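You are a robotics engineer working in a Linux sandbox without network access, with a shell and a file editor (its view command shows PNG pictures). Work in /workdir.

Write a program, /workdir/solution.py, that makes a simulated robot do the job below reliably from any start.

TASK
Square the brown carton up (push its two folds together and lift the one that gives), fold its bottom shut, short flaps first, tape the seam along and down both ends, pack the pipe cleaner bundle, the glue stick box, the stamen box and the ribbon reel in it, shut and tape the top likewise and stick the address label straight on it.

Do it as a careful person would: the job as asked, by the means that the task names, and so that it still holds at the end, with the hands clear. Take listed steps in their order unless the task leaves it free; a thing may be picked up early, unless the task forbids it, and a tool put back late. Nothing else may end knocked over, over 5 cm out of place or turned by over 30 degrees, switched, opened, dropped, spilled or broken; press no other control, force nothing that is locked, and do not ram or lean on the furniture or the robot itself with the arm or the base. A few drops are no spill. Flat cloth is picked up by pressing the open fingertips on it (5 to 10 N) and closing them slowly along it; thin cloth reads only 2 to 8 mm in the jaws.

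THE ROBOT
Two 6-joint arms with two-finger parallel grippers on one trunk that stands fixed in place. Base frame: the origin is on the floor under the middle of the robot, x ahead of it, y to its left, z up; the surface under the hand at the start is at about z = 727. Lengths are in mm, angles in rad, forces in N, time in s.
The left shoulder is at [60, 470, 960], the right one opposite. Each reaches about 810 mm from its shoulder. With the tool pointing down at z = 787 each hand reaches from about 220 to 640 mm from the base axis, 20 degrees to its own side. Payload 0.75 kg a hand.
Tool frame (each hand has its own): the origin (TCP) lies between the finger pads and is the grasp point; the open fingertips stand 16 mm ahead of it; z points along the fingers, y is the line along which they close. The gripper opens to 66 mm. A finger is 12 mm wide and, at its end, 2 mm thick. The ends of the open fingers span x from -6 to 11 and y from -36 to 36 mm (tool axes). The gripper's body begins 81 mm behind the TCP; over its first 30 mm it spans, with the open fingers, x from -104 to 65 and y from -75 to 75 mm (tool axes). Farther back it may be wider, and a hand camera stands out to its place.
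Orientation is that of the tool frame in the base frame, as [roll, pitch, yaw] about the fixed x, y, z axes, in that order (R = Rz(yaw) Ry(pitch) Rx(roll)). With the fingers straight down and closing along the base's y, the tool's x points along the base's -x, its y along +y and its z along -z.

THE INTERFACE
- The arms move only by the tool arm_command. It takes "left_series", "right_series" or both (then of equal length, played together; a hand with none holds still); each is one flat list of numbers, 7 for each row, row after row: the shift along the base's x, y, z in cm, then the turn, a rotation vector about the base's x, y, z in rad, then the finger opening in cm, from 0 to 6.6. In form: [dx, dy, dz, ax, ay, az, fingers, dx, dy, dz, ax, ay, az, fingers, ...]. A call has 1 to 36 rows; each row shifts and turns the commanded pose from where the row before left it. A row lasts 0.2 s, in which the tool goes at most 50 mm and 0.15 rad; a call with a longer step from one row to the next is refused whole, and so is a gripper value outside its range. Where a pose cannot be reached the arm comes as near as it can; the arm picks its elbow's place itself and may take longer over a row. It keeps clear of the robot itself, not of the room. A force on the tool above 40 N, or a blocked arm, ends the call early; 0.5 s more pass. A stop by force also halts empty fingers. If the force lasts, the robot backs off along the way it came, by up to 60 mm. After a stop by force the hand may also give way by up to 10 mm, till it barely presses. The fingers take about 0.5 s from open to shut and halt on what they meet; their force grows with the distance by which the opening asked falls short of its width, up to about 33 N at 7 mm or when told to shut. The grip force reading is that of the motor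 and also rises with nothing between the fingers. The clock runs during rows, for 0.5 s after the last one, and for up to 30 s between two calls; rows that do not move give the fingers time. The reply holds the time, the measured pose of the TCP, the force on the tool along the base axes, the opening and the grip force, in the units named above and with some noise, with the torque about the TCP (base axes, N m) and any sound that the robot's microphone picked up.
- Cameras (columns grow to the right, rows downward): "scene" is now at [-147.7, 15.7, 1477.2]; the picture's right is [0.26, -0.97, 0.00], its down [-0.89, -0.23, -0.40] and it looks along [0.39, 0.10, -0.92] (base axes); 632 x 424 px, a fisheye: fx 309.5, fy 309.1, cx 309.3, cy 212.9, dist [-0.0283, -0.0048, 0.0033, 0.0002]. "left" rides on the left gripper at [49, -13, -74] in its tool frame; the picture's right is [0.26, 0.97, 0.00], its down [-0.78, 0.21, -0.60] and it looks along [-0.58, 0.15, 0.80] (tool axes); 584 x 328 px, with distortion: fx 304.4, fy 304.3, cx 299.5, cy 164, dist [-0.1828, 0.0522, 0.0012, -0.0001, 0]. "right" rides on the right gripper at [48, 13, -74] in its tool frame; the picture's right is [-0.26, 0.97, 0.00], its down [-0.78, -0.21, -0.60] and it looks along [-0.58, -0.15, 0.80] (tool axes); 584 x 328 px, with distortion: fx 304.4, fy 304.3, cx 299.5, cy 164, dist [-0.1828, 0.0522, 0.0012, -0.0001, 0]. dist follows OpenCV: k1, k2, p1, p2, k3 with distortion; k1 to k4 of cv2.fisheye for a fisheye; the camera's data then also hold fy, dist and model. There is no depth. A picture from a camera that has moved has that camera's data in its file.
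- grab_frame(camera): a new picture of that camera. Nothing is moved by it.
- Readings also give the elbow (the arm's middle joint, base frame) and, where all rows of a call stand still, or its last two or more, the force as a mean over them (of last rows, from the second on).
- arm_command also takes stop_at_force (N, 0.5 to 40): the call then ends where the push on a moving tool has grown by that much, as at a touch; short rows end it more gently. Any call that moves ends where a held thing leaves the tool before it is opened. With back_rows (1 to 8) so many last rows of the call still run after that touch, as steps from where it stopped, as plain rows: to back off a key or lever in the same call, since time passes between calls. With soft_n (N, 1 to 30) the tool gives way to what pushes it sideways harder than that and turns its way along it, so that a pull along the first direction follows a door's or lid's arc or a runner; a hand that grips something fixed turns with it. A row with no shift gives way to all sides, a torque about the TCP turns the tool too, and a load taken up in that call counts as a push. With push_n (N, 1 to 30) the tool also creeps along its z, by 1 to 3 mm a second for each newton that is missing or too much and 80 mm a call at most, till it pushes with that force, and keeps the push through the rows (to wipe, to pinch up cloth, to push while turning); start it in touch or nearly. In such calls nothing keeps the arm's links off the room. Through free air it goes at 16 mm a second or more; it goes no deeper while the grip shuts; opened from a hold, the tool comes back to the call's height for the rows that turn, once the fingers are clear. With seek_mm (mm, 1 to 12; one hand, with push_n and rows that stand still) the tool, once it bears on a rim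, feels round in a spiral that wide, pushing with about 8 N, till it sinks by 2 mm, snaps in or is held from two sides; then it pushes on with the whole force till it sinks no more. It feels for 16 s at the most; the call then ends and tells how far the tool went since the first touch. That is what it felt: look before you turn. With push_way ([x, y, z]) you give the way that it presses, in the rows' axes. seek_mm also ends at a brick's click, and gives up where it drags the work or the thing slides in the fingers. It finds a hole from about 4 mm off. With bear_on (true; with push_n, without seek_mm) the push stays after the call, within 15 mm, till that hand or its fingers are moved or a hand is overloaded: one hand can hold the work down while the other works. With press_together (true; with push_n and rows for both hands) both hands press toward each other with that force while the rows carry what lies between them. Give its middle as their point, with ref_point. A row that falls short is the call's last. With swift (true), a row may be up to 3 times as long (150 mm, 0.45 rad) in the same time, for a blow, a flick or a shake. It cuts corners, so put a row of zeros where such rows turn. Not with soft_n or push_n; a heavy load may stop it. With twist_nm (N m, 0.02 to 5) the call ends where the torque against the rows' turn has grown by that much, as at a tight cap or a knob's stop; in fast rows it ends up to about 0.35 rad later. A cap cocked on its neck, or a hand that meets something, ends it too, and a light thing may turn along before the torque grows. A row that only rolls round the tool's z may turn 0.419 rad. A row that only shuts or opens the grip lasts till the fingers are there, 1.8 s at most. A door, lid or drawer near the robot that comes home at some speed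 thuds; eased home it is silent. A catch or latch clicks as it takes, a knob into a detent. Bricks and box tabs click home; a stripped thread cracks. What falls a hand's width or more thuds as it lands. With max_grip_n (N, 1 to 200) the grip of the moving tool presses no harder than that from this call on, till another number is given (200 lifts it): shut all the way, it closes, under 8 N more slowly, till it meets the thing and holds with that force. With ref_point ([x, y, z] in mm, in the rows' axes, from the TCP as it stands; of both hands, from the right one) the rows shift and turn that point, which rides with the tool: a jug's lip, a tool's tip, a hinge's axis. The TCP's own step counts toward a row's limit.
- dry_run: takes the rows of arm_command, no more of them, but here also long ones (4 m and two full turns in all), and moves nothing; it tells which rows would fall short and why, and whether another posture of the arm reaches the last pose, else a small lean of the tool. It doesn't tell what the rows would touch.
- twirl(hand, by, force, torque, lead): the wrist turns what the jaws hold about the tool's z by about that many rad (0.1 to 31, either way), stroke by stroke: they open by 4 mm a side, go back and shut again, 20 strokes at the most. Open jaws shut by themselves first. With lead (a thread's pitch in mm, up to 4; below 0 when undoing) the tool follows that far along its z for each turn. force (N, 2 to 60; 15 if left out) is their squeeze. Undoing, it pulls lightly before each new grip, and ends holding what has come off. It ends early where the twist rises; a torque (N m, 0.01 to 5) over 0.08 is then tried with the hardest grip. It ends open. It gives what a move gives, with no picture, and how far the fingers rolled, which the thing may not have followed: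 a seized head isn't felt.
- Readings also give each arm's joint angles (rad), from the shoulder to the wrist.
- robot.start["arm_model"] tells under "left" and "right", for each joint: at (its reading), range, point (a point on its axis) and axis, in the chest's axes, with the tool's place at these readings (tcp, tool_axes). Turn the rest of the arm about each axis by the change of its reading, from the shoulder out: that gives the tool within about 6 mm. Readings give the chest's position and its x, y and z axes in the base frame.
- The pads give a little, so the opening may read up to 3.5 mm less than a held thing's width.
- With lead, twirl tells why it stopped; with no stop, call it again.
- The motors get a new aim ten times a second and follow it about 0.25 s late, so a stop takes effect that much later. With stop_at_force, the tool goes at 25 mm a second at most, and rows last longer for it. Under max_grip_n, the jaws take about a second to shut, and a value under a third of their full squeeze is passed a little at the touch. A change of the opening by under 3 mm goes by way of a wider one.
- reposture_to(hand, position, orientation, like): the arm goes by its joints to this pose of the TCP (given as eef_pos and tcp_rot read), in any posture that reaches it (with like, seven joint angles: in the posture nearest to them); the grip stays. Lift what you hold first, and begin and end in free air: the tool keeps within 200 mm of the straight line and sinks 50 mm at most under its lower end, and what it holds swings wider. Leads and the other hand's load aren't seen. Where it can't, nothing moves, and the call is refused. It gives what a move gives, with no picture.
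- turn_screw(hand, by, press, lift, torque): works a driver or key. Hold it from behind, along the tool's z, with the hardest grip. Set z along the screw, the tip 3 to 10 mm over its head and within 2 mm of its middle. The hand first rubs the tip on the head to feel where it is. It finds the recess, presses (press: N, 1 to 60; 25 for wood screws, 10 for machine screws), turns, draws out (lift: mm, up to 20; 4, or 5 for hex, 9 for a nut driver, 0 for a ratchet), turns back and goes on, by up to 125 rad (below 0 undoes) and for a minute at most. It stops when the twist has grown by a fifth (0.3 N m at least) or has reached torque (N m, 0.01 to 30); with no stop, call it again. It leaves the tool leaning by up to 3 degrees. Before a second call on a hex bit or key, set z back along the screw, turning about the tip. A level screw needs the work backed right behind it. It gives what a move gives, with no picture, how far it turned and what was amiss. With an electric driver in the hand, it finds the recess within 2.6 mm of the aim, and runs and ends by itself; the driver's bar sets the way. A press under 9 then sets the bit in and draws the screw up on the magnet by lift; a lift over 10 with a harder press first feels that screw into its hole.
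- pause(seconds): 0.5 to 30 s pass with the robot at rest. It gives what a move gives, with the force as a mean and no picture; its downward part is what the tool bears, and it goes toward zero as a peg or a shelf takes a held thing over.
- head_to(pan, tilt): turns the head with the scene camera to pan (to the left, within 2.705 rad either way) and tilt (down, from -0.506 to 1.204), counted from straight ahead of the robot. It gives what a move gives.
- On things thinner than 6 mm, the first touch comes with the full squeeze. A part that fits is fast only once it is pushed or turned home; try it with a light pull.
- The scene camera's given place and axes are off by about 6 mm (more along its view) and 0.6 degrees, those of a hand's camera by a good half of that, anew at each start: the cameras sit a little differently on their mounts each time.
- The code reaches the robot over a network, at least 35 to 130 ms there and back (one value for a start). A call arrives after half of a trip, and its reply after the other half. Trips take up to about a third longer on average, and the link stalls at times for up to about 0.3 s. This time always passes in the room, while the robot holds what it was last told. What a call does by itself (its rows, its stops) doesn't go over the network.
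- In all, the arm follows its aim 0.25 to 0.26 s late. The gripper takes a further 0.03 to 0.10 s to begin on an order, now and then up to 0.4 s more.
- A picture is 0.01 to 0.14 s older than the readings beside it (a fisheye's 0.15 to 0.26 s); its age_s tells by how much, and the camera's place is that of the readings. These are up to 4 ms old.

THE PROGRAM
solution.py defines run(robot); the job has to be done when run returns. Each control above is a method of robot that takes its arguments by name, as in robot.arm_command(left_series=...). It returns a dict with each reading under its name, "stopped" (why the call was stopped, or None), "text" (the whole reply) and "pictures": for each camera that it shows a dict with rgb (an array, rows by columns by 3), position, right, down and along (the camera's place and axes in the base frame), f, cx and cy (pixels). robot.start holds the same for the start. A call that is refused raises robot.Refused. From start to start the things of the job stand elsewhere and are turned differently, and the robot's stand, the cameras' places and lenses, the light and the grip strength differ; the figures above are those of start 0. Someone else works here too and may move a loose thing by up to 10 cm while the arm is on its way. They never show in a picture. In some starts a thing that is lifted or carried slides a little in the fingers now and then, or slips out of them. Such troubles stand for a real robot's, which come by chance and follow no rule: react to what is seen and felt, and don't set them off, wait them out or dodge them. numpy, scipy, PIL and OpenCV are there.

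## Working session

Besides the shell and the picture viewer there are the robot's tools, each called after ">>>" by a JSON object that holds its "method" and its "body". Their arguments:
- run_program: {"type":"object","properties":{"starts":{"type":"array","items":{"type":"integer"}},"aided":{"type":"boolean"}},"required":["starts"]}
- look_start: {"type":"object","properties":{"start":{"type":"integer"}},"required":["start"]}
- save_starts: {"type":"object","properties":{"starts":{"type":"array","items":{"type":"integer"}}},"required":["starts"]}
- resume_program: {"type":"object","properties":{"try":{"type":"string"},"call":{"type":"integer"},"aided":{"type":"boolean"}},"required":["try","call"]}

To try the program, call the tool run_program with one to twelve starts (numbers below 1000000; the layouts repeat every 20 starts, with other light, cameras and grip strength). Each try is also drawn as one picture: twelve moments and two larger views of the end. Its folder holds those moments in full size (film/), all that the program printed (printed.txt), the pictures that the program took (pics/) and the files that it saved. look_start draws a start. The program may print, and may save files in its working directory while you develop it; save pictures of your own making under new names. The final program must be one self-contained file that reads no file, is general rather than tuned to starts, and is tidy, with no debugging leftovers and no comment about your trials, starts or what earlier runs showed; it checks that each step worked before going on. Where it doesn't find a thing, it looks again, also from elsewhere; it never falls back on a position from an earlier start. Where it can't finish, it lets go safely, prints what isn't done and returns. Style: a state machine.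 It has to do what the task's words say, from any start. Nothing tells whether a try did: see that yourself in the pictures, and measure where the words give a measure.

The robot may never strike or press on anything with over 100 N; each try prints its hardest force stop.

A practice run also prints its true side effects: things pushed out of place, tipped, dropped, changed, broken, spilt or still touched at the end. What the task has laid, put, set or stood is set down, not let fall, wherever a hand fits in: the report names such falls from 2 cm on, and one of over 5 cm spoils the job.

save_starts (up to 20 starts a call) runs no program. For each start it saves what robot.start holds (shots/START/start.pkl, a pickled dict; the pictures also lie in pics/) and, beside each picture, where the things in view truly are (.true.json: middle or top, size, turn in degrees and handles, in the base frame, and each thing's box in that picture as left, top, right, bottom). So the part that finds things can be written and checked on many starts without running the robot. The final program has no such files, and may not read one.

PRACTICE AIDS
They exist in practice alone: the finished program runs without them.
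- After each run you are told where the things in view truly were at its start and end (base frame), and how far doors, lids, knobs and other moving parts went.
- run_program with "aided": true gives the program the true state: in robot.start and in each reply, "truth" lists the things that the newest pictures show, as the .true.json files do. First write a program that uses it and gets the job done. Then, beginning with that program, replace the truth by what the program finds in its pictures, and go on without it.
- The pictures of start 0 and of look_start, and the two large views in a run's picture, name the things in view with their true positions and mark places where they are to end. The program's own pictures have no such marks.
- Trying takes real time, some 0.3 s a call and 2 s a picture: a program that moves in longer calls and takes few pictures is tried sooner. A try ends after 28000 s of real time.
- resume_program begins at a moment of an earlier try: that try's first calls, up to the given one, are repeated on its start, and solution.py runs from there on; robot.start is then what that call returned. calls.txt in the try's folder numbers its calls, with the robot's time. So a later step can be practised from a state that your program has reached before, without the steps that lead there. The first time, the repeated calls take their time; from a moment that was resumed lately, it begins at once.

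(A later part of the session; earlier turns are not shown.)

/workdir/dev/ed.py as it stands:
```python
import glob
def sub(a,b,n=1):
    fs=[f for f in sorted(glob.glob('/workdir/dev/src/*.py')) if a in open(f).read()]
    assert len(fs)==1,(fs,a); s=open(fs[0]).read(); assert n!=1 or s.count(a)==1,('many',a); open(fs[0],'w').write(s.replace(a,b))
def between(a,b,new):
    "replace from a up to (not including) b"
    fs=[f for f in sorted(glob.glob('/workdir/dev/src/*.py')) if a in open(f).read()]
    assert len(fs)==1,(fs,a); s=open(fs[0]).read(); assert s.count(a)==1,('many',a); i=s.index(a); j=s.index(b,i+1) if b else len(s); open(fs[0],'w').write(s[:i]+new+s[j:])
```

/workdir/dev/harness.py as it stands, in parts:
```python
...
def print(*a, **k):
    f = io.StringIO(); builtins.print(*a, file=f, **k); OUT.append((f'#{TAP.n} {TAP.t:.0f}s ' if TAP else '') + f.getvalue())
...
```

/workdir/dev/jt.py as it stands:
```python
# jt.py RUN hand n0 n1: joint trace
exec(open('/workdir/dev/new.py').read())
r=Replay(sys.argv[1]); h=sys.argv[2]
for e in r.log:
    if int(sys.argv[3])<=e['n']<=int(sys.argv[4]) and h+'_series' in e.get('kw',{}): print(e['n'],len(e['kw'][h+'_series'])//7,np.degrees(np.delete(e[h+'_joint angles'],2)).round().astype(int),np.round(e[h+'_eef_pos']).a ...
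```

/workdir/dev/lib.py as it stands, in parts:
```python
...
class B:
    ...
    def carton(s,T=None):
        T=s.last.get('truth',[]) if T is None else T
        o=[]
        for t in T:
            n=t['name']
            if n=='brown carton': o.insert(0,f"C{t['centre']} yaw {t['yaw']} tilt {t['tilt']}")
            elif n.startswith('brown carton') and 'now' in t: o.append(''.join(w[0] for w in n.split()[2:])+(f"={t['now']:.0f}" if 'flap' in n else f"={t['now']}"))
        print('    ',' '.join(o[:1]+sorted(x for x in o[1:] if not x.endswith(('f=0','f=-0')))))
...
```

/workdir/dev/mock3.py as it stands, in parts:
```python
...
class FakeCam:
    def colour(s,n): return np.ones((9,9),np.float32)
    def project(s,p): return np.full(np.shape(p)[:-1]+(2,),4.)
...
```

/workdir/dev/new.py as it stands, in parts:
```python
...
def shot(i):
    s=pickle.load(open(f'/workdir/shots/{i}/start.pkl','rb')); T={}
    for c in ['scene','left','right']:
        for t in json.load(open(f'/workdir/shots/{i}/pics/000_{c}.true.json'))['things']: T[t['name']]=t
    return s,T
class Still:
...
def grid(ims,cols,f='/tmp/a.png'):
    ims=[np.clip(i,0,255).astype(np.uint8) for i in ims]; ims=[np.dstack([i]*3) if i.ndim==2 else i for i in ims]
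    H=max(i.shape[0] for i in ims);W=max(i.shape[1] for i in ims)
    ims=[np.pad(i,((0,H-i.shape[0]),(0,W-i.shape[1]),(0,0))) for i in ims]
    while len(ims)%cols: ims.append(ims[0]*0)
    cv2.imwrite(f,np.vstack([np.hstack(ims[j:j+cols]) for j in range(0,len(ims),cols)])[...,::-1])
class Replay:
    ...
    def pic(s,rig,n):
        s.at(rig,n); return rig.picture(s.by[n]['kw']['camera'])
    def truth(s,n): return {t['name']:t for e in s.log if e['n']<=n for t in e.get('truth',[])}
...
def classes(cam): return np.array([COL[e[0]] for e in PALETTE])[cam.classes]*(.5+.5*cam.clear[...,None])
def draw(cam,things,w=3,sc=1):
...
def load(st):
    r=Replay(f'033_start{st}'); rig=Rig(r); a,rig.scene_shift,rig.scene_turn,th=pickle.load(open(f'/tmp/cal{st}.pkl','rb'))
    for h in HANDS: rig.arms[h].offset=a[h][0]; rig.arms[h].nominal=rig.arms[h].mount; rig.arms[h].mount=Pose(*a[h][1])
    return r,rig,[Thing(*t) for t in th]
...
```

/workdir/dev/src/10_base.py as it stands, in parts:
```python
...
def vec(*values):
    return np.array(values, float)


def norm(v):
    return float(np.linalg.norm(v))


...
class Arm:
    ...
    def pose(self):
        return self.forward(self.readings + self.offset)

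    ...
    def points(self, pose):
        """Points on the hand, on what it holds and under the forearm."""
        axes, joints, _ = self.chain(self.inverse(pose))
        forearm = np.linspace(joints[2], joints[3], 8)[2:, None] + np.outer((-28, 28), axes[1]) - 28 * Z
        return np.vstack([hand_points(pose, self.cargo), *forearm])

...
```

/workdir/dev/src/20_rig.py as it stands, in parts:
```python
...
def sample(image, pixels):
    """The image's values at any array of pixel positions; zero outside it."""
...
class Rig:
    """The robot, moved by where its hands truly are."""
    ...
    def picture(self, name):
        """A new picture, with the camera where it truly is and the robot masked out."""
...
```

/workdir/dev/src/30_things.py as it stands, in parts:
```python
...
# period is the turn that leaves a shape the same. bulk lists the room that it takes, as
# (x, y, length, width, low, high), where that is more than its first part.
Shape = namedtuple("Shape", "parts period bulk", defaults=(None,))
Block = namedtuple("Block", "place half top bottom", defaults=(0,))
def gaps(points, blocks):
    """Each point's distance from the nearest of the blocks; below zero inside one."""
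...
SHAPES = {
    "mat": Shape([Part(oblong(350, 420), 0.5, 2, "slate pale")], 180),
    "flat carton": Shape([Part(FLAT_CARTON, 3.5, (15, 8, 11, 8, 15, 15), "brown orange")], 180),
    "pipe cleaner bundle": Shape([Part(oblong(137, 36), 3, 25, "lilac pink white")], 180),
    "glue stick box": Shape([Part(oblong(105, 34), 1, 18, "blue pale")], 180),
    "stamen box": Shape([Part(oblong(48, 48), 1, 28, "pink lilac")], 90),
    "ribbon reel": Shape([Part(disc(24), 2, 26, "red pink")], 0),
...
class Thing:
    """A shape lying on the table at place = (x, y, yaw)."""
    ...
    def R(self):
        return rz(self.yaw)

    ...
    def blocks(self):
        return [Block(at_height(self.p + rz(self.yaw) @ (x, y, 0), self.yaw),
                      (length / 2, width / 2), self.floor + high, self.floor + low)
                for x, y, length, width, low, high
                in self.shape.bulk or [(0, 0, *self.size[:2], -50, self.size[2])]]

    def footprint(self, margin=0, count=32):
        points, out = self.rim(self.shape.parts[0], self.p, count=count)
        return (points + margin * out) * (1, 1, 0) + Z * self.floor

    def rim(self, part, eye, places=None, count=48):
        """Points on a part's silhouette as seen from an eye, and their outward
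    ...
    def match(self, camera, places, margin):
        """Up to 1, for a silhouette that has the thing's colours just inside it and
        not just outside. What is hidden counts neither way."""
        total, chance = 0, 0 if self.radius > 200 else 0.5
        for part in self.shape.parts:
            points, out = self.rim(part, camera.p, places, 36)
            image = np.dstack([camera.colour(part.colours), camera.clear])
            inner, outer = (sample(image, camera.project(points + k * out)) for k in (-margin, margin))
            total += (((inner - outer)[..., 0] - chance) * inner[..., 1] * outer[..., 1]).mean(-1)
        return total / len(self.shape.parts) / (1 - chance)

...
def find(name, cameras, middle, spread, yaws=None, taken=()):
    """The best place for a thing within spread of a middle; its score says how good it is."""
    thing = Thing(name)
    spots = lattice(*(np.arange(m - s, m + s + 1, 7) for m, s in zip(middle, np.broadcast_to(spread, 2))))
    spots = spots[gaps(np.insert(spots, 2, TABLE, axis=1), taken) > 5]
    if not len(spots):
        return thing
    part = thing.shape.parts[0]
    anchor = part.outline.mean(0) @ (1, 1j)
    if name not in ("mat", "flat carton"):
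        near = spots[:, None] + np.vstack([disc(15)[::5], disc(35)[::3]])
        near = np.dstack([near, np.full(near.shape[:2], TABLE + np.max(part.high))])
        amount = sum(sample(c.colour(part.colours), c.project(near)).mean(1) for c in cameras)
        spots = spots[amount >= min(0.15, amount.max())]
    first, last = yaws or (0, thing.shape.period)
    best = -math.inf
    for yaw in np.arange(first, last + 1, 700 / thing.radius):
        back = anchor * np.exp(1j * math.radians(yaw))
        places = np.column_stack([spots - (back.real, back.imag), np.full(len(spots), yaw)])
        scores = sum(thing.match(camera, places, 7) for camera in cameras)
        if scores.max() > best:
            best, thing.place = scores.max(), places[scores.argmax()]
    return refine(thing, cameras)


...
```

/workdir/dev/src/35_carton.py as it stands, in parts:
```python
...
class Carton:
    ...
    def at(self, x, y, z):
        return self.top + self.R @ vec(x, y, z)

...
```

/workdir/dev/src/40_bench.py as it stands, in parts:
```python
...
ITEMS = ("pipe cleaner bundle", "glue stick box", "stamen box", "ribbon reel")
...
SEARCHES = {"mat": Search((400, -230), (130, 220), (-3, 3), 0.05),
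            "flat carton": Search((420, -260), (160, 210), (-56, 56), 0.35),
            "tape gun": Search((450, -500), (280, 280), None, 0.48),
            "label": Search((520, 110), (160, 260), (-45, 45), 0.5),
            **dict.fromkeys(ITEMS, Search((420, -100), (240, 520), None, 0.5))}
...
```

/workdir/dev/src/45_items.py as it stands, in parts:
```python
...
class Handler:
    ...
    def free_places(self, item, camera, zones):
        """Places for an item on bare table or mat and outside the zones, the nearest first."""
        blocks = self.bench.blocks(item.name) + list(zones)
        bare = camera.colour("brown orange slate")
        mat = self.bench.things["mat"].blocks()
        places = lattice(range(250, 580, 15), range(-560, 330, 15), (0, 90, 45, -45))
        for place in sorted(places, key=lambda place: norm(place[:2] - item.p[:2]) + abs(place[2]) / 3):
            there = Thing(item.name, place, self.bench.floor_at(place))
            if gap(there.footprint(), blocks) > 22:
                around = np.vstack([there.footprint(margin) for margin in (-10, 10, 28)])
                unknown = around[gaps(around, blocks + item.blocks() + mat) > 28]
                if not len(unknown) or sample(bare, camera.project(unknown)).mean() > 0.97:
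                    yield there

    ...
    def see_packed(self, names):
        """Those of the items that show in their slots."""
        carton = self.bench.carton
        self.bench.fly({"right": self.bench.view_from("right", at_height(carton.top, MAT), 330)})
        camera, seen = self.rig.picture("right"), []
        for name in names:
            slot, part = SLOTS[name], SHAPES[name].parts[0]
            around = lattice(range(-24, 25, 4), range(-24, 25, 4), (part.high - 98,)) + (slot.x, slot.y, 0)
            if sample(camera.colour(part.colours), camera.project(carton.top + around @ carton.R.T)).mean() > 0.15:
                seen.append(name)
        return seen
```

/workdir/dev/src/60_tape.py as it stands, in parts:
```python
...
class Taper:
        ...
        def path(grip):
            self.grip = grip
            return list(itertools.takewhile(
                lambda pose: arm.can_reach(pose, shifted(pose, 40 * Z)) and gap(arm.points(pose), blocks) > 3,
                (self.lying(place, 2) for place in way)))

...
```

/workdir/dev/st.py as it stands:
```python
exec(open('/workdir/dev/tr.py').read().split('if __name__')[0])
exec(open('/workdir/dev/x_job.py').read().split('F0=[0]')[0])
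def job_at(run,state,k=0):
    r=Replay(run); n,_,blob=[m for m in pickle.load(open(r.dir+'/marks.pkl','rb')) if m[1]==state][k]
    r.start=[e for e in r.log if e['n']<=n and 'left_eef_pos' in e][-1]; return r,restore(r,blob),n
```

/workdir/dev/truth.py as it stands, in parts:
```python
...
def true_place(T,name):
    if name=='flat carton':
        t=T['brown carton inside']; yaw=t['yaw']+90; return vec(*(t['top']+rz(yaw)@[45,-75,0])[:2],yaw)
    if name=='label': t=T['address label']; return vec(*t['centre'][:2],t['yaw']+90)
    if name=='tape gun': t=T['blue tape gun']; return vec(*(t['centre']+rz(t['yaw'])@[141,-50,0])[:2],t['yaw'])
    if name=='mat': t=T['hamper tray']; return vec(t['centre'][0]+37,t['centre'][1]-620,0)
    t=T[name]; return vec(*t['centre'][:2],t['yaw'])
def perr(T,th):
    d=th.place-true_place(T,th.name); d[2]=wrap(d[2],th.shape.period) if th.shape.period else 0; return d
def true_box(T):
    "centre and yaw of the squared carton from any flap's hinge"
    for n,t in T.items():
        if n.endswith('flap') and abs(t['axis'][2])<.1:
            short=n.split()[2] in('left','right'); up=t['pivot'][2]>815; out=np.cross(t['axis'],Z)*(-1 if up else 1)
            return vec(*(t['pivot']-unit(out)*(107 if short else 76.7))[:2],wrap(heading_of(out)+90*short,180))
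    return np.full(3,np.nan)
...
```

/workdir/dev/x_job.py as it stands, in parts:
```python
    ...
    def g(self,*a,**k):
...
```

```bash
cd /workdir/dev; cat new.py | cut -c1-200; cat truth.py | cut -c1-200; ls ../shots | wc -l;  ./pr 058_start17 150 | grep spot | head -8
```

```text
import glob,pickle,sys,os,json,time
for _f in sorted(glob.glob('/workdir/dev/src/*.py')): exec(compile(open(_f).read(),_f,'exec'))
np.set_printoptions(precision=1,suppress=True,linewidth=200)
def shot(i):
    s=pickle.load(open(f'/workdir/shots/{i}/start.pkl','rb')); T={}
    for c in ['scene','left','right']:
        for t in json.load(open(f'/workdir/shots/{i}/pics/000_{c}.true.json'))['things']: T[t['name']]=t
    return s,T
class Still:
    def __init__(s,i): s.start=shot(i)[0]
    def grab_frame(s,camera): return s.start
def grid(ims,cols,f='/tmp/a.png'):
    ims=[np.clip(i,0,255).astype(np.uint8) for i in ims]; ims=[np.dstack([i]*3) if i.ndim==2 else i for i in ims]
    H=max(i.shape[0] for i in ims);W=max(i.shape[1] for i in ims)
    ims=[np.pad(i,((0,H-i.shape[0]),(0,W-i.shape[1]),(0,0))) for i in ims]
    while len(ims)%cols: ims.append(ims[0]*0)
    cv2.imwrite(f,np.vstack([np.hstack(ims[j:j+cols]) for j in range(0,len(ims),cols)])[...,::-1])
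class Replay:
    "a recorded try; at(n) makes the rig stand as at call n"
    def __init__(s,run):
        s.dir=sorted(glob.glob(f'/workdir/runs/{run}'))[0]; s.log=pickle.load(open(s.dir+'/log.pkl','rb')); s.by={e['n']:e for e in s.log}
        s.frames=[(e['n'],e['kw']['camera']) for e in s.log if e['call']=='grab_frame']
        fs=sorted(glob.glob(s.dir+'/pics/*.png'),key=lambda f:int(os.path.basename(f).split('_')[0])); s.file=dict(zip(s.frames[::-1],fs[::-1]))
        s.file.update({(0,c):f'{s.dir}/pics/000_{c}.png' for c in('scene','left','right')}); s.start=s.full(s.log[0]) if s.log[0]['n']==0 else s.log[0]
        s.T={t['name']:t for e in s.log for t in e.get('truth',[])}
    def full(s,e): return dict(e,pictures={c:dict(P,rgb=cv2.imread(s.file[e['n'],c])[...,::-1]) for c,P in e['pics'].items()})
    def grab_frame(s,camera): return s.full(s.by[s.n])
    def at(s,rig,n):
        s.n=n; rig.take([e for e in s.log if e['n']<=n and 'left_eef_pos' in e][-1])
    def pic(s,rig,n):
        s.at(rig,n); return rig.picture(s.by[n]['kw']['camera'])
    def truth(s,n): return {t['name']:t for e in s.log if e['n']<=n for t in e.get('truth',[])}
COL=dict(brown=(150,110,70),orange=(255,140,0),slate=(60,80,120),blue=(0,90,255),pale=(150,220,255),lilac=(170,90,255),pink=(255,130,190),red=(255,0,0),white=(255,255,255),dark=(40,40,40),green=(0,150
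def classes(cam): return np.array([COL[e[0]] for e in PALETTE])[cam.classes]*(.5+.5*cam.clear[...,None])
def draw(cam,things,w=3,sc=1):
    im=cv2.resize(cam.rgb,None,fx=sc,fy=sc,interpolation=cv2.INTER_CUBIC)
    def dots(U,col):
        for u in (U+.5)*sc-.5:
            if abs(u).max()<5000: cv2.circle(im,tuple(int(x*8) for x in u),8,col,-1,cv2.LINE_AA,3)
    for th in things:
        for part in th.shape.parts: dots(cam.project(th.rim(part,cam.p,count=int(30+th.radius/2.5))[0]),(255,0,0))
        dots(th.edges(cam,w)[:,3:5],(0,255,0))
    return im
def load(st):
    r=Replay(f'033_start{st}'); rig=Rig(r); a,rig.scene_shift,rig.scene_turn,th=pickle.load(open(f'/tmp/cal{st}.pkl','rb'))
    for h in HANDS: rig.arms[h].offset=a[h][0]; rig.arms[h].nominal=rig.arms[h].mount; rig.arms[h].mount=Pose(*a[h][1])
    return r,rig,[Thing(*t) for t in th]
ST=(0,1,2,4,5,7,8,9,13,14)
def topview(cam,th,x0,x1,y0,y1,z,res,gridmm=0):
    xs=np.arange(x1,x0,-res); ys=np.arange(y1,y0,-res)
    G=np.stack([*np.meshgrid(xs,ys,indexing='ij'),np.full((len(xs),len(ys)),z)],-1); im=sample(cam.rgb,cam.project(th.p+G@rz(th.yaw).T))
    if gridmm: im[(abs(wrap(G[...,0],gridmm))<res*.51)&(abs(wrap(G[...,1],gridmm))<res*1.51)|(abs(wrap(G[...,0],gridmm))<res*1.51)&(abs(wrap(G[...,1],gridmm))<res*.51)]=(0,255,0)
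    return im
def drawbox(cam,b,sc=2,half=85):
    u=cam.project(b.middle).astype(int)-half; im=cv2.resize(cam.rgb[u[1]:u[1]+2*half,u[0]:u[0]+2*half],None,fx=sc,fy=sc,interpolation=cv2.INTER_CUBIC)
    for p in (cam.project(b.top+b.lines(cam.p)[0]@b.R.T)-u+.5)*sc-.5: cv2.circle(im,tuple(int(x*8) for x in p),5,(0,255,0),-1,cv2.LINE_AA,3)
    return im
exec(open('/workdir/dev/truth.py').read())
ITEMN=('pipe cleaner bundle','glue stick box','stamen box','ribbon reel')
def true_place(T,name):
    if name=='flat carton':
        t=T['brown carton inside']; yaw=t['yaw']+90; return vec(*(t['top']+rz(yaw)@[45,-75,0])[:2],yaw)
    if name=='label': t=T['address label']; return vec(*t['centre'][:2],t['yaw']+90)
    if name=='tape gun': t=T['blue tape gun']; return vec(*(t['centre']+rz(t['yaw'])@[141,-50,0])[:2],t['yaw'])
    if name=='mat': t=T['hamper tray']; return vec(t['centre'][0]+37,t['centre'][1]-620,0)
    t=T[name]; return vec(*t['centre'][:2],t['yaw'])
def perr(T,th):
    d=th.place-true_place(T,th.name); d[2]=wrap(d[2],th.shape.period) if th.shape.period else 0; return d
def true_box(T):
    "centre and yaw of the squared carton from any flap's hinge"
    for n,t in T.items():
        if n.endswith('flap') and abs(t['axis'][2])<.1:
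            short=n.split()[2] in('left','right'); up=t['pivot'][2]>815; out=np.cross(t['axis'],Z)*(-1 if up else 1)
            return vec(*(t['pivot']-unit(out)*(107 if short else 76.7))[:2],wrap(heading_of(out)+90*short,180))
    return np.full(3,np.nan)
def gun_skew(T):
    "roller axis: yaw against the carton, and slope"
    t=T['blue tape gun']; d=unit(np.subtract(t['centre'],t['handles'][0])); yaw=true_box(T)[2]
    hs=np.arange(-20,20,.1); z=np.array([rz(yaw+180+h)@vec(sin(t['tilt']),0,cos(t['tilt'])) for h in hs])
    return round(hs[abs(z@d).argmin()],1),90-t['tilt'],round(wrap(t['yaw']+90-yaw),1)
20
#3 5s   spot glue stick box False 1
#3 5s   spot stamen box False 1
#31 66s   spot tape gun True 1 [-3.1 -4.8 -0.9] 0.89
#33 74s   spot glue stick box False 1
#33 74s   spot stamen box False 1
#36 82s   spot stamen box False 3
#39 86s   spot stamen box False 5
#43 97s   spot stamen box False 6
```

```bash
cd /workdir/dev; cat > /tmp/q.py <<'E'
exec(open('/workdir/dev/st.py').read())
def crop(im,cam,p,h=(60,40),sc=4):
    u=np.clip(cam.project(vec(*p)).astype(int)-h,0,None); return cv2.resize(np.float32(im)[u[1]:u[1]+2*h[1],u[0]:u[0]+2*h[0]],None,fx=sc,fy=sc,interpolation=cv2.INTER_NEAREST)
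ims=[]
r,job,n=job_at('058_start17','make_room')
for k,h,sc in ((33,(75,45),4),(35,(150,90),2)):
    c=r.pic(job.rig,k); ims+=[crop(c.rgb,c,(400,10,740),h,sc),crop(classes(c),c,(400,10,740),h,sc)]
    print(k,[(nm[:4],sample(c.tint,c.project(vec(*r.T[nm]['centre'])[None]+Z*10))[0].round(2).tolist()) for nm in ITEMS])
r,job,n=job_at('058_start1','pack',2); ns=[f for f in r.frames if f[0]>n][:7]; print(ns)
c=r.pic(job.rig,ns[0][0]); ims+=[crop(c.rgb,c,(520,-320,740),(75,45)),crop(classes(c),c,(520,-320,740),(75,45))]
grid(ims,2)
E
python3 /tmp/q.py | sed -E 's/([0-9]\.[0-9]{2})[0-9]+/\1/g'
```

```text
33 [('pipe', [-0.00, -0.01, 0.34]), ('glue', [-0.15, 0.00, 0.30]), ('stam', [0.0, -0.00, 0.34]), ('ribb', [0.70, 0.09, -0.41])]
35 [('pipe', [0.09, 0.03, 0.28]), ('glue', [-0.46, 0.20, 0.12]), ('stam', [0.17, 0.02, 0.23]), ('ribb', [0.91, 0.11, -0.55])]
[(326, 'scene'), (328, 'left'), (329, 'right'), (331, 'left'), (332, 'right'), (335, 'scene'), (338, 'scene')]
```

View /tmp/a.png

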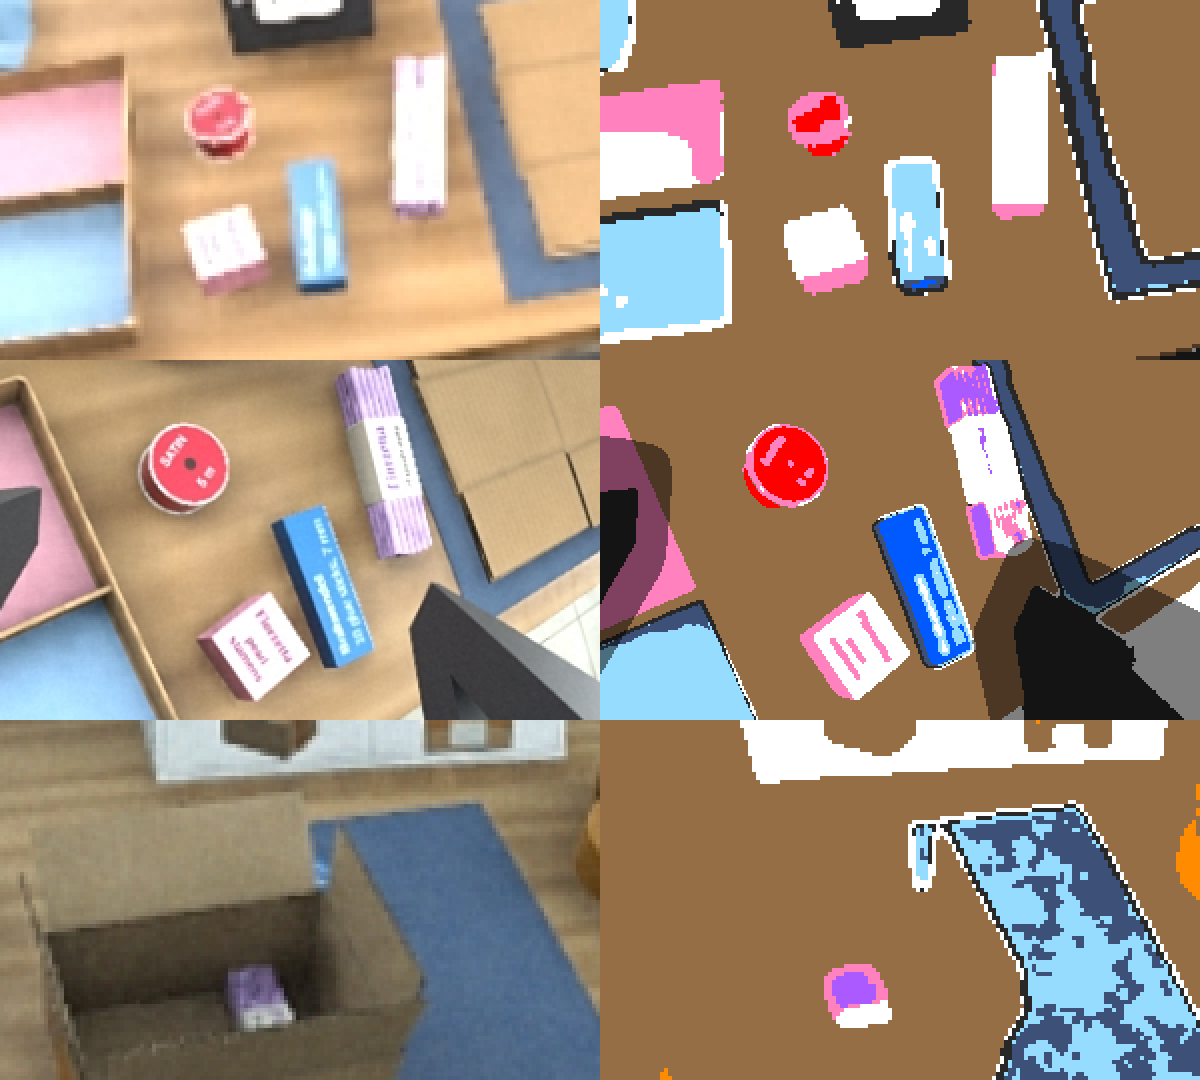

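>>> {"method": "save_starts", "body": {"starts": [100,101,102,103,104,105,106,107,108,109,110,111,112,113,114,115,116,117,118,119]}}

```text
shots/100: start.pkl, pics/000_scene.true.json, pics/000_right.true.json, pics/000_left.true.json
shots/101: start.pkl, pics/000_scene.true.json, pics/000_right.true.json, pics/000_left.true.json
shots/102: start.pkl, pics/000_scene.true.json, pics/000_right.true.json, pics/000_left.true.json
shots/103: start.pkl, pics/000_scene.true.json, pics/000_right.true.json, pics/000_left.true.json
shots/104: start.pkl, pics/000_scene.true.json, pics/000_right.true.json, pics/000_left.true.json
shots/105: start.pkl, pics/000_scene.true.json, pics/000_right.true.json, pics/000_left.true.json
shots/106: start.pkl, pics/000_scene.true.json, pics/000_right.true.json, pics/000_left.true.json
shots/107: start.pkl, pics/000_scene.true.json, pics/000_right.true.json, pics/000_left.true.json
shots/108: start.pkl, pics/000_scene.true.json, pics/000_right.true.json, pics/000_left.true.json
shots/109: start.pkl, pics/000_scene.true.json, pics/000_right.true.json, pics/000_left.true.json
shots/110: start.pkl, pics/000_scene.true.json, pics/000_right.true.json, pics/000_left.true.json
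shots/111: start.pkl, pics/000_scene.true.json, pics/000_right.true.json, pics/000_left.true.json
shots/112: start.pkl, pics/000_scene.true.json, pics/000_right.true.json, pics/000_left.true.json
shots/113: start.pkl, pics/000_scene.true.json, pics/000_right.true.json, pics/000_left.true.json
shots/114: start.pkl, pics/000_scene.true.json, pics/000_right.true.json, pics/000_left.true.json
shots/115: start.pkl, pics/000_scene.true.json, pics/000_right.true.json, pics/000_left.true.json
shots/116: start.pkl, pics/000_scene.true.json, pics/000_right.true.json, pics/000_left.true.json
shots/117: start.pkl, pics/000_scene.true.json, pics/000_right.true.json, pics/000_left.true.json
shots/118: start.pkl, pics/000_scene.true.json, pics/000_right.true.json, pics/000_left.true.json
shots/119: start.pkl, pics/000_scene.true.json, pics/000_right.true.json, pics/000_left.true.json
```

```bash
cd /workdir/dev; cat > /tmp/q.py <<'E'
exec(open('/workdir/dev/st.py').read())
def crop(im,cam,p,h=(60,40),sc=4):
    u=np.clip(cam.project(vec(*p)).astype(int)-h,0,None); return cv2.resize(np.float32(im)[u[1]:u[1]+2*h[1],u[0]:u[0]+2*h[0]],None,fx=sc,fy=sc,interpolation=cv2.INTER_NEAREST)
ims=[]
r,job,n=job_at('058_start1','pack',2)
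for k in (329,):
    c=r.pic(job.rig,k); ims+=[c.rgb,classes(c)]
r,job,n=job_at('058_start9','pack',-1); ns=[f for f in r.frames if f[0]>n][:7]; print(ns)
c=r.pic(job.rig,ns[-1][0]); ims+=[c.rgb,classes(c)]
grid(ims,2)
E
python3 /tmp/q.py; ./pr 058_start9 150 | grep -E '^#(28[0-9]|29[0-9]|35[0-9]|36[01]) ' | grep -v fit; python3 jt.py 058_start9 left 284 292
```

```text
[(388, 'scene'), (389, 'scene'), (391, 'left')]
#283 644s   spot pipe cleaner bundle True 1 [1.  3.6 0.7] 0.56
#286 649s   pick pipe cleaner bundle left [533.3 163.  753. ] 36.1
#291 656s   TEXT [] stopped in row 4 (left hand): the force on the tool passed its limit at 42 N (the readings are from after the stop); the commanded
#291 656s   put [355.  10. 753.]
#291 656s == pack -> None bbf=90 btf=-58 fbf=90 ftf=-50 lbf=90 lw=90
#291 656s pack: stopped in row 4 (left hand): the force on the tool passed its limit at 42 N (the readings are from after the stop); the commanded pos
#298 666s   put [531.  160.6 753. ]
#353 766s   put [ 349.3 -150.2  759.6]
#354 768s == pack -> check_packed bbf=90 btf=-58 fbf=90 ftf=-50 lbf=90 lw=90 rbf=90
#356 772s   packed ['glue stick box'] ('pipe', array([ -6.9, -55.3,  20. ]), -182, 0) ('glue', array([-7.2, 53.9, 16. ]), -180, 0)
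#356 772s == check_packed -> pack bbf=90 btf=-58 ftf=-50 lbf=90 lw=90 rw=90
#361 785s   spot stamen box False 1
#361 785s   pick stamen box left [232.2 135.4 756. ] 66.0
#361 785s == pack -> None btf=-58 lbf=90 lw=90
#361 785s pack: the stamen box is no longer where it was
284 2 [32 55 53  3 72 33] [532 161 784] 47.9 [-7  4  0] 
285 3 [32 58 54  3 68 33] [532 162 755] 47.9 [-2  2  3] 
286 7 [32 58 54  3 68 33] [533 161 754] 36.1 [ 4 -3  7] 
287 5 [32 50 48  3 82 33] [531 162 861] 36.1 [ 0  0 -3] 
288 7 [ 57  45  58   3  77 102] [350   7 863] 36.1 [-4  5  0] 
289 3 [ 57  50  61   3  68 103] [354   7 796] 36.6 [-1  0  5] 
290 2 [ 56  51  62   3  66 103] [356   7 788] 36.3 [-9 15 34] 
291 4 [ 56  51  62   3  66 103] [356   5 788] 36.2 [-1  2  1] stopped in row 4 (left hand): the force on the too
292 4 [ 56  51  62   3  66 103] [356   5 788] 36.2 [0 2 0] 
```

View /tmp/a.png

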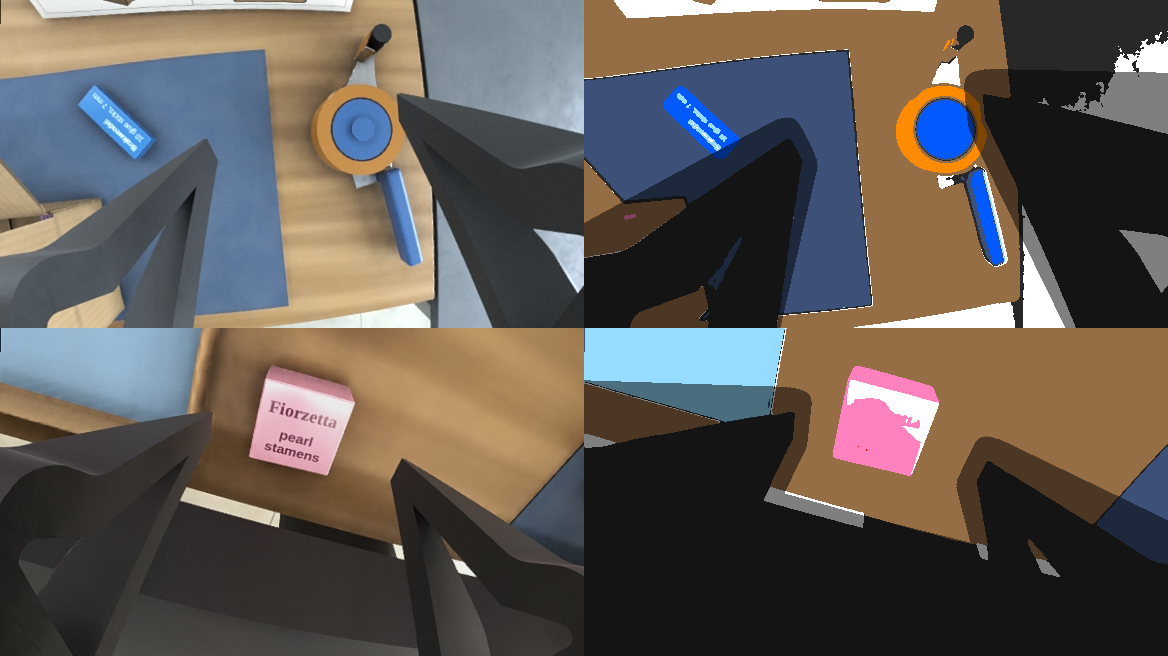

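```bash
cd /workdir/dev; cat > /tmp/q.py <<'E'
exec(open('/workdir/dev/st.py').read())
r,job,n=job_at('058_start9','pack',0); print(n)
r.at(job.rig,290); arm=job.rig.arms['left']; P=arm.pose()._replace(grip=36); print(P.p,P.R.round(2).tolist())
T=r.truth(292)
print(job.bench.carton.place,job.bench.carton.flaps,true_box(T))
pts=arm.points(P)
for nm,bl in [('carton',job.bench.carton.blocks())]+[(k,t.blocks()) for k,t in job.bench.things.items()]: g=gaps(pts,bl); print(nm,g.min().round(),pts[g.argmin()],job.bench.things[nm].place if nm!='carton' else '')
for k in (280,283,286,288,289,290,291,293,296,300):
    T={t['name']:t for t in r.by[k].get('truth',[])}
    print(k,[(nm[:4],np.round(T[nm]['centre']).astype(int).tolist(),round(T[nm]['yaw']),T[nm]['tilt']) for nm in ITEMS if nm in T])
E
python3 /tmp/q.py | sed 's/np.float64//g'
```

```text
278
[357.4   6.9 786.6] [[-0.7, -0.71, 0.01], [-0.71, 0.7, -0.02], [0.0, -0.02, -1.0]]
[ 353.5 -201.     3.2] {'near': (-58.0), 'far': (-50.0), 'left': (2.0), 'right': (-2.0)} [ 352.6 -201.9    2.3]
carton 27.0 [393.8 -60.8 868.2] 
mat 67.0 [365.5 -16.7 770.1] [ 354.7 -278.4    0.1]
label 36.0 [389.1 -10.2 807.3] [456.7  47.8  -0.3]
glue stick box 37.0 [345.4  25.6 769.2] [300.7  43.   40.9]
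stamen box 122.0 [341.2  34.4 793.7] [232.1 135.3   4.8]
ribbon reel 85.0 [343.3  30.  781.4] [334.8 138.1  23. ]
pipe cleaner bundle 151.0 [412.   95.2 881.9] [532.8 163.   -0.7]
tape gun 482.0 [393.8 -60.8 868.2] [ 516.6 -636.1    9.1]
280 [('pipe', [530, 157, 737], 179, 0), ('glue', [298, 42, 734], -136, 0), ('stam', [233, 132, 739], -86, 0), ('ribb', [333, 132, 737], -90, 0)]
283 [('pipe', [530, 157, 737], 179, 0), ('glue', [298, 42, 734], -136, 0), ('stam', [233, 132, 739], -86, 0), ('ribb', [333, 132, 737], -90, 0)]
286 [('pipe', [531, 158, 737], 180, 0), ('glue', [298, 42, 734], -136, 0), ('stam', [233, 132, 739], -86, 0), ('ribb', [333, 132, 737], -90, 0)]
288 [('pipe', [349, 3, 846], -136, 0), ('glue', [298, 42, 734], -136, 0), ('stam', [233, 132, 739], -86, 0), ('ribb', [333, 132, 737], -90, 0)]
289 [('pipe', [354, 4, 780], -134, 28), ('glue', [298, 42, 734], -136, 0), ('stam', [233, 132, 739], -86, 0), ('ribb', [333, 132, 737], -90, 0)]
290 [('pipe', [356, 5, 773], -133, 33), ('glue', [298, 42, 734], -136, 0), ('stam', [233, 132, 739], -86, 0), ('ribb', [333, 132, 737], -90, 0)]
291 [('pipe', [356, 3, 773], -133, 32), ('glue', [298, 42, 734], -136, 0), ('stam', [233, 132, 739], -86, 0), ('ribb', [333, 132, 737], -90, 0)]
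293 [('pipe', [357, 2, 851], -132, 32), ('glue', [298, 42, 734], -136, 0), ('stam', [233, 132, 739], -86, 0), ('ribb', [333, 132, 737], -90, 0)]
296 [('pipe', [540, 156, 762], -180, 22), ('glue', [298, 42, 734], -136, 0), ('stam', [233, 132, 739], -86, 0), ('ribb', [333, 132, 737], -90, 0)]
300 [('pipe', [540, 159, 737], -179, 0), ('glue', [298, 42, 734], -136, 0), ('stam', [233, 132, 739], -86, 0), ('ribb', [333, 132, 737], -90, 0)]
```

```bash
cd /workdir/dev; cat > /tmp/e.py <<'E'
exec(open('/workdir/dev/ed.py').read())
sub('1, 28, "pink lilac")]','1, 28, "pink lilac white")]')
sub("scores = sum(thing.match(camera, places, 7) for camera in cameras)","scores = sum(np.maximum(thing.match(camera, places, 7), -0.1) for camera in cameras)")
sub("blocks = self.bench.blocks(item.name) + list(zones)\n        bare","blocks = [block._replace(bottom=0) for block in (*self.bench.blocks(item.name), *zones)]\n        bare")
E
python3 /tmp/e.py; cat > pe.py <<'E'
# pe.py lo hi: finder scores on saved starts (scene camera)
exec(open('/workdir/dev/new.py').read())
def one(i):
    s,T=shot(i); rig=Rig(Still(i)); c=rig.picture('scene'); o=[f'{i} b{c.rgb[c.classes==0].mean():.0f}']
    for nm in ('mat','flat carton','label')+ITEMS:
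        th=find(nm,[c],*SEARCHES[nm][:3])
        try: e=perr(T,th); bad=norm(e[:2])>(40 if nm=='flat carton' else 22) or abs(e[2])>9
        except KeyError: o.append(f'{nm[:4]}?{th.score:.2f}'); continue
        tt=Thing(nm,true_place(T,nm)); vis=sample(c.clear,c.project(tt.footprint())).mean()
        o.append(f'{nm[:4]} {th.score:.2f}'+(f'(v{vis:.1f})' if vis<.9 and nm not in('mat','flat carton') else '')+('!!' if bad else '')+('<' if th.score<=SEARCHES[nm].needed else ''))
    return ' '.join(o)
if __name__=='__main__':
    import multiprocessing as mp
    for o in mp.Pool(2).imap(one,range(int(sys.argv[1]),int(sys.argv[2]))): print(o)
E
OMP_NUM_THREADS=1 python3 pe.py 100 120; cat > /tmp/q.py <<'E'
exec(open('/workdir/dev/new.py').read())
grid([shot(i)[0]['pictures']['scene']['rgb'][40:250,200:500] for i in range(100,120)],4)
E
python3 /tmp/q.py
```

```text
100 b116 mat?0.40 flat 0.58 labe 0.45< pipe 1.00 glue 0.47(v0.5)< stam 0.75 ribb 0.98
101 b109 mat 0.52 flat 0.63 labe -0.59(v0.7)!!< pipe 0.98 glue 0.67 stam 0.99 ribb 1.00
102 b104 mat?0.36 flat 0.68 labe 0.48< pipe 0.98 glue 0.52(v0.5) stam 0.71(v0.5) ribb 1.00
103 b133 mat?0.69 flat 0.74 labe 0.28< pipe 1.00 glue 0.91 stam 0.98 ribb 1.00
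104 b118 mat?0.60 flat 0.53 labe 0.71 pipe 1.00 glue 0.55 stam 0.99 ribb 1.00
105 b68 mat 0.32 flat 0.48 labe 0.33(v0.6)!!< pipe 0.91 glue 0.87 stam 0.98 ribb 0.97
106 b107 mat 0.34!! flat 0.52 labe 0.56 pipe 0.99 glue 0.93 stam 1.00 ribb 0.96
107 b97 mat?0.22 flat 0.69 labe -0.01(v0.0)!!< pipe 0.92 glue 0.73 stam 1.00 ribb 0.80
108 b116 mat 0.71 flat 0.76 labe 0.76 pipe 1.00 glue 0.73 stam 0.99 ribb 1.00
109 b125 mat 0.38 flat 0.65 labe 0.86 pipe 0.99 glue 0.92 stam 0.60(v0.5) ribb 1.00
110 b136 mat?0.31 flat 0.68 labe 0.76 pipe 1.00 glue 0.72 stam 0.98 ribb 0.90
111 b106 mat?0.49 flat 0.49 labe 0.88 pipe 1.00 glue 0.80 stam 0.97 ribb 1.00
112 b118 mat?0.27 flat 0.43 labe 0.30< pipe 0.99 glue 0.83 stam 0.97 ribb 0.92
113 b104 mat 0.58 flat 0.69 labe 0.00(v0.4)!!< pipe 1.00 glue 0.74 stam 1.00 ribb 0.68
114 b103 mat 0.43 flat 0.65 labe -0.23(v0.7)!!< pipe 1.00 glue 0.80 stam 1.00 ribb 1.00
115 b94 mat?0.47 flat 0.71 labe 0.09(v0.6)!!< pipe 0.89(v0.8) glue 0.67 stam 1.00 ribb 0.99
116 b120 mat?0.75 flat 0.81 labe 0.91 pipe 1.00 glue 0.88 stam 1.00 ribb 1.00
117 b104 mat 0.52 flat 0.96 labe 0.84 pipe 0.93 glue 0.69 stam 1.00 ribb 1.00
118 b123 mat?0.40 flat 0.77 labe -0.09(v0.0)!!< pipe 0.70 glue 0.63!! stam 0.69(v0.6) ribb 0.72
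119 b109 mat?0.36 flat 0.80 labe 0.13(v0.8)!!< pipe 0.96 glue 0.90 stam 1.00 ribb 1.00
```

View /tmp/a.png

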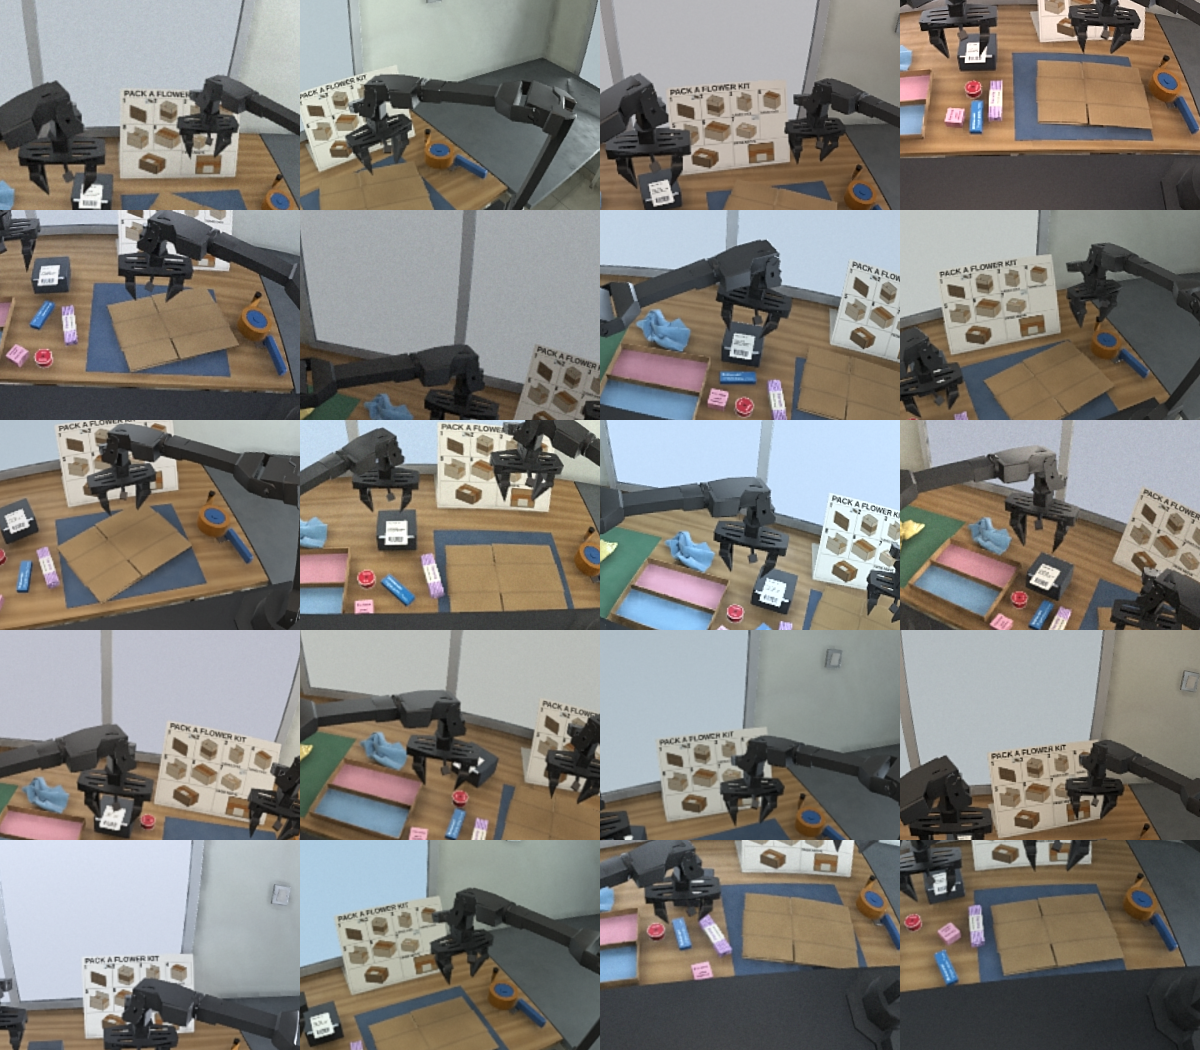

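```bash
cd /workdir/dev; cat > /tmp/q.py <<'E'
exec(open('/workdir/dev/new.py').read())
print([round(max(abs(true_place(shot(i)[1],n)-true_place(shot(100+i)[1],n)).max() for n in ITEMS+('flat carton',))) for i in range(20)])
ims=[]
for i,nm in ((118,'glue stick box'),(106,'mat'),(104,'glue stick box')):
    s,T=shot(i); rig=Rig(Still(i)); c=rig.picture('scene'); th=find(nm,[c],*SEARCHES[nm][:3]); print(th.place,true_place(T,nm))
    h=40 if nm!='mat' else 120; u=np.clip(c.project(th.p).astype(int)-h,0,None); sc=120//h
    ims+=[draw(c,[th],sc=sc)[u[1]*sc:(u[1]+2*h)*sc,u[0]*sc:(u[0]+2*h)*sc],cv2.resize(np.float32(classes(c))[u[1]:u[1]+2*h,u[0]:u[0]+2*h],None,fx=sc,fy=sc,interpolation=0)]
grid(ims,6)
E
python3 /tmp/q.py
```

```text
[0, 0, 0, 1, 0, 0, 0, 0, 1, 1, 1, 1, 0, 0, 0, 0, 0, 0, 0, 0]
[405.8  16.7   8.2] [383.  15.  10.]
[ 416.2 -334.9   -0.2] [ 353. -330.    0.]
[486.6 238.5 160. ] [475. 232. 160.]
```

View /tmp/a.png

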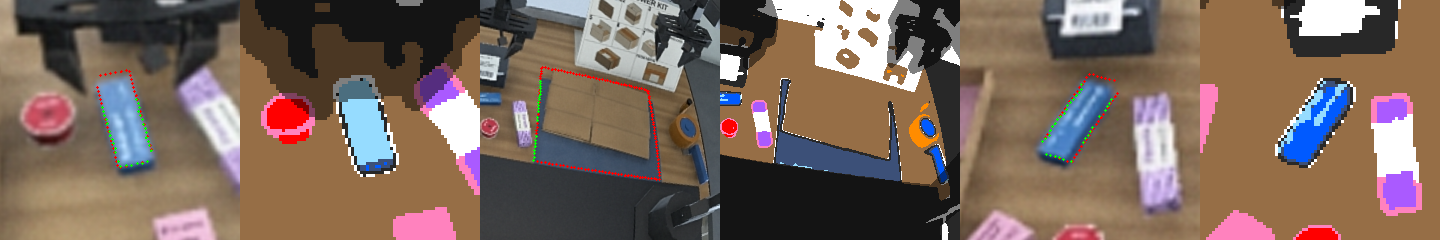

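```bash
cd /workdir/dev; cat > /tmp/e.py <<'E'
exec(open('/workdir/dev/ed.py').read())
sub('''# (x, y, length, width, low, high), where that is more than its first part.
Shape = namedtuple("Shape", "parts period bulk", defaults=(None,))''','''# (x, y, length, width, low, high), where that is more than its first part. chance is the
# share of its outline that has to show for a score above zero.
Shape = namedtuple("Shape", "parts period bulk chance", defaults=(None, 0.5))''')
sub('"slate pale")], 180),','"slate pale")], 180, chance=0.12),')
sub('"brown orange")], 180),','"brown orange")], 180, chance=0),')
sub("total, chance = 0, 0 if self.radius > 200 else 0.5","total, chance = 0, self.shape.chance")
sub('1, 18, "blue pale")]','1, 18, "blue pale white dark")]')
sub("""            if sample(camera.colour(part.colours), camera""","""            if sample(camera.colour(part.colours.replace("dark", "")), camera""")
sub("self.rim(part, camera.p, places, 36)","self.rim(part, camera.p, places, 36 if chance == 0.5 else 72)")
E
python3 /tmp/e.py; cat > pe.py <<'E'
# pe.py NAMES(comma prefixes) [shots] [runs]: finder scores on saved starts and first pictures of runs
exec(open('/workdir/dev/st.py').read())
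import re
MATS={0:(353,-280),1:(453,-330),2:(353,-280),3:(453,-230),4:(453,-130),5:(403,-280),6:(353,-330),7:(403,-330),8:(453,-180),9:(353,-280),10:(403,-280),11:(453,-130),12:(453,-230),13:(453,-280),14:(403,-330),15:(403,-230),16:(453,-180),17:(453,-330),18:(403,-330),19:(403,-180)}
names=[n for n in SEARCHES if n.startswith(tuple(sys.argv[1].split(',')))]
def one(i):
    if isinstance(i,int): s,T=shot(i); c=Rig(Still(i)).picture('scene'); L=i%20
    else:
        L=int(re.search(r'start(\d+)',i)[1])%20; r=Replay(i); T=dict(shot(L)[1],**r.truth(4)); c=r.pic(Rig(r),r.frames[0][0])
    o={}
    for nm in names:
        th=find(nm,[c],*SEARCHES[nm][:3])
        try: tp=vec(*MATS[L],0) if nm=='mat' else true_place(T,nm)
        except KeyError: continue
        vis=sample(c.clear,c.project(Thing(nm,tp).footprint(15)+Z*(75*(nm=='label')))).mean()
        if vis>.95 or nm in('mat','flat carton'): o[nm]=(i,round(float(th.score),2),round(norm((th.place-tp)[:2])))
    return o
if __name__=='__main__':
    import multiprocessing as mp
    I=sorted(int(d) for d in os.listdir('/workdir/shots')) if 'shots' in sys.argv else []
    if 'runs' in sys.argv: I+=list({d.split('_start')[1]:os.path.basename(d) for d in sorted(glob.glob('/workdir/runs/0[5-9]*')+glob.glob('/workdir/runs/043*')) if os.path.exists(d+'/marks.pkl') and pickle.load(open(d+'/marks.pkl','rb'))[0][1]=='survey'}.values())
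    R=mp.Pool(2).map(one,I)
    for nm in names:
        v=[o[nm] for o in R if nm in o]; print(nm,len(v),'median',np.median([x[1:] for x in v],axis=0),'low',sorted(v,key=lambda x:x[1])[:4],'far',sorted(v,key=lambda x:-x[2])[:4])
E
OMP_NUM_THREADS=1 python3 pe.py ma,pi,gl,st,ri,la,ta shots runs
```

```text
Traceback (most recent call last):
  File "/workdir/dev/pe.py", line 21, in <module>
    if 'runs' in sys.argv: I+=list({d.split('_start')[1]:os.path.basename(d) for d in sorted(glob.glob('/workdir/runs/0[5-9]*')+glob.glob('/workdir/runs/043*')) if os.path.exists(d+'/marks.pkl') and pickle.load(open(d+'/marks.pkl','rb'))[0][1]=='survey'}.values())
                                                                                                                                                                                                       ~~~~~~~~~~~~~~~~~~~~~~~~~~~~~~~~~~~~~~^^^
IndexError: list index out of range
```

```bash
cd /workdir/dev; sed -i "s/pickle.load(open(d+'\/marks.pkl','rb'))\[0\]\[1\]=='survey'/any(m[1]=='survey' for m in pickle.load(open(d+'\/marks.pkl','rb')))/" pe.py; OMP_NUM_THREADS=1 python3 pe.py ma,pi,gl,st,ri,la,ta shots runs
```

```text
mat 60 median [ 0.3 10. ] low [(19, 0.18, 10), (2, 0.19, 9), ('058_start2', 0.19, 10), (5, 0.21, 16)] far [(6, 0.44, 70), (106, 0.31, 63), (12, 0.3, 23), ('058_start12', 0.31, 23)]
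tape gun 23 median [ 0.9 14. ] low [('052_start13', 0.78, 16), ('058_start3', 0.84, 17), ('058_start7', 0.84, 9), ('058_start1', 0.85, 4)] far [(12, 0.92, 22), (107, 0.87, 21), ('058_start0', 0.9, 21), ('058_start18', 0.95, 20)]
label 32 median [0.8 8. ] low [('058_start18', 0.44, 18), (8, 0.57, 13), ('054_start8', 0.62, 15), ('058_start17', 0.63, 16)] far [('058_start12', 0.77, 22), ('054_start4', 0.77, 18), ('058_start18', 0.44, 18), ('058_start17', 0.63, 16)]
pipe cleaner bundle 47 median [1. 8.] low [(117, 0.93, 12), (12, 0.94, 18), (6, 0.95, 12), (8, 0.95, 10)] far [(18, 0.95, 20), ('058_start12', 0.98, 20), (12, 0.94, 18), (0, 1.0, 17)]
glue stick box 50 median [ 0.9 10. ] low [(6, -0.52, 206), (115, 0.04, 272), (13, 0.14, 133), (15, 0.36, 149)] far [(3, 0.38, 441), (115, 0.04, 272), (12, 0.41, 251), (6, -0.52, 206)]
stamen box 44 median [1. 8.] low [(3, 0.91, 8), ('058_start3', 0.95, 7), (10, 0.96, 2), ('058_start1', 0.96, 5)] far [('058_start12', 1.0, 20), (12, 1.0, 18), (5, 0.99, 16), (17, 0.99, 16)]
ribbon reel 53 median [ 1. 10.] low [(110, 0.9, 8), ('054_start8', 0.91, 21), (3, 0.92, 120), (112, 0.92, 8)] far [(3, 0.92, 120), (18, 0.94, 28), ('058_start12', 0.98, 25), ('058_start18', 0.92, 24)]
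```

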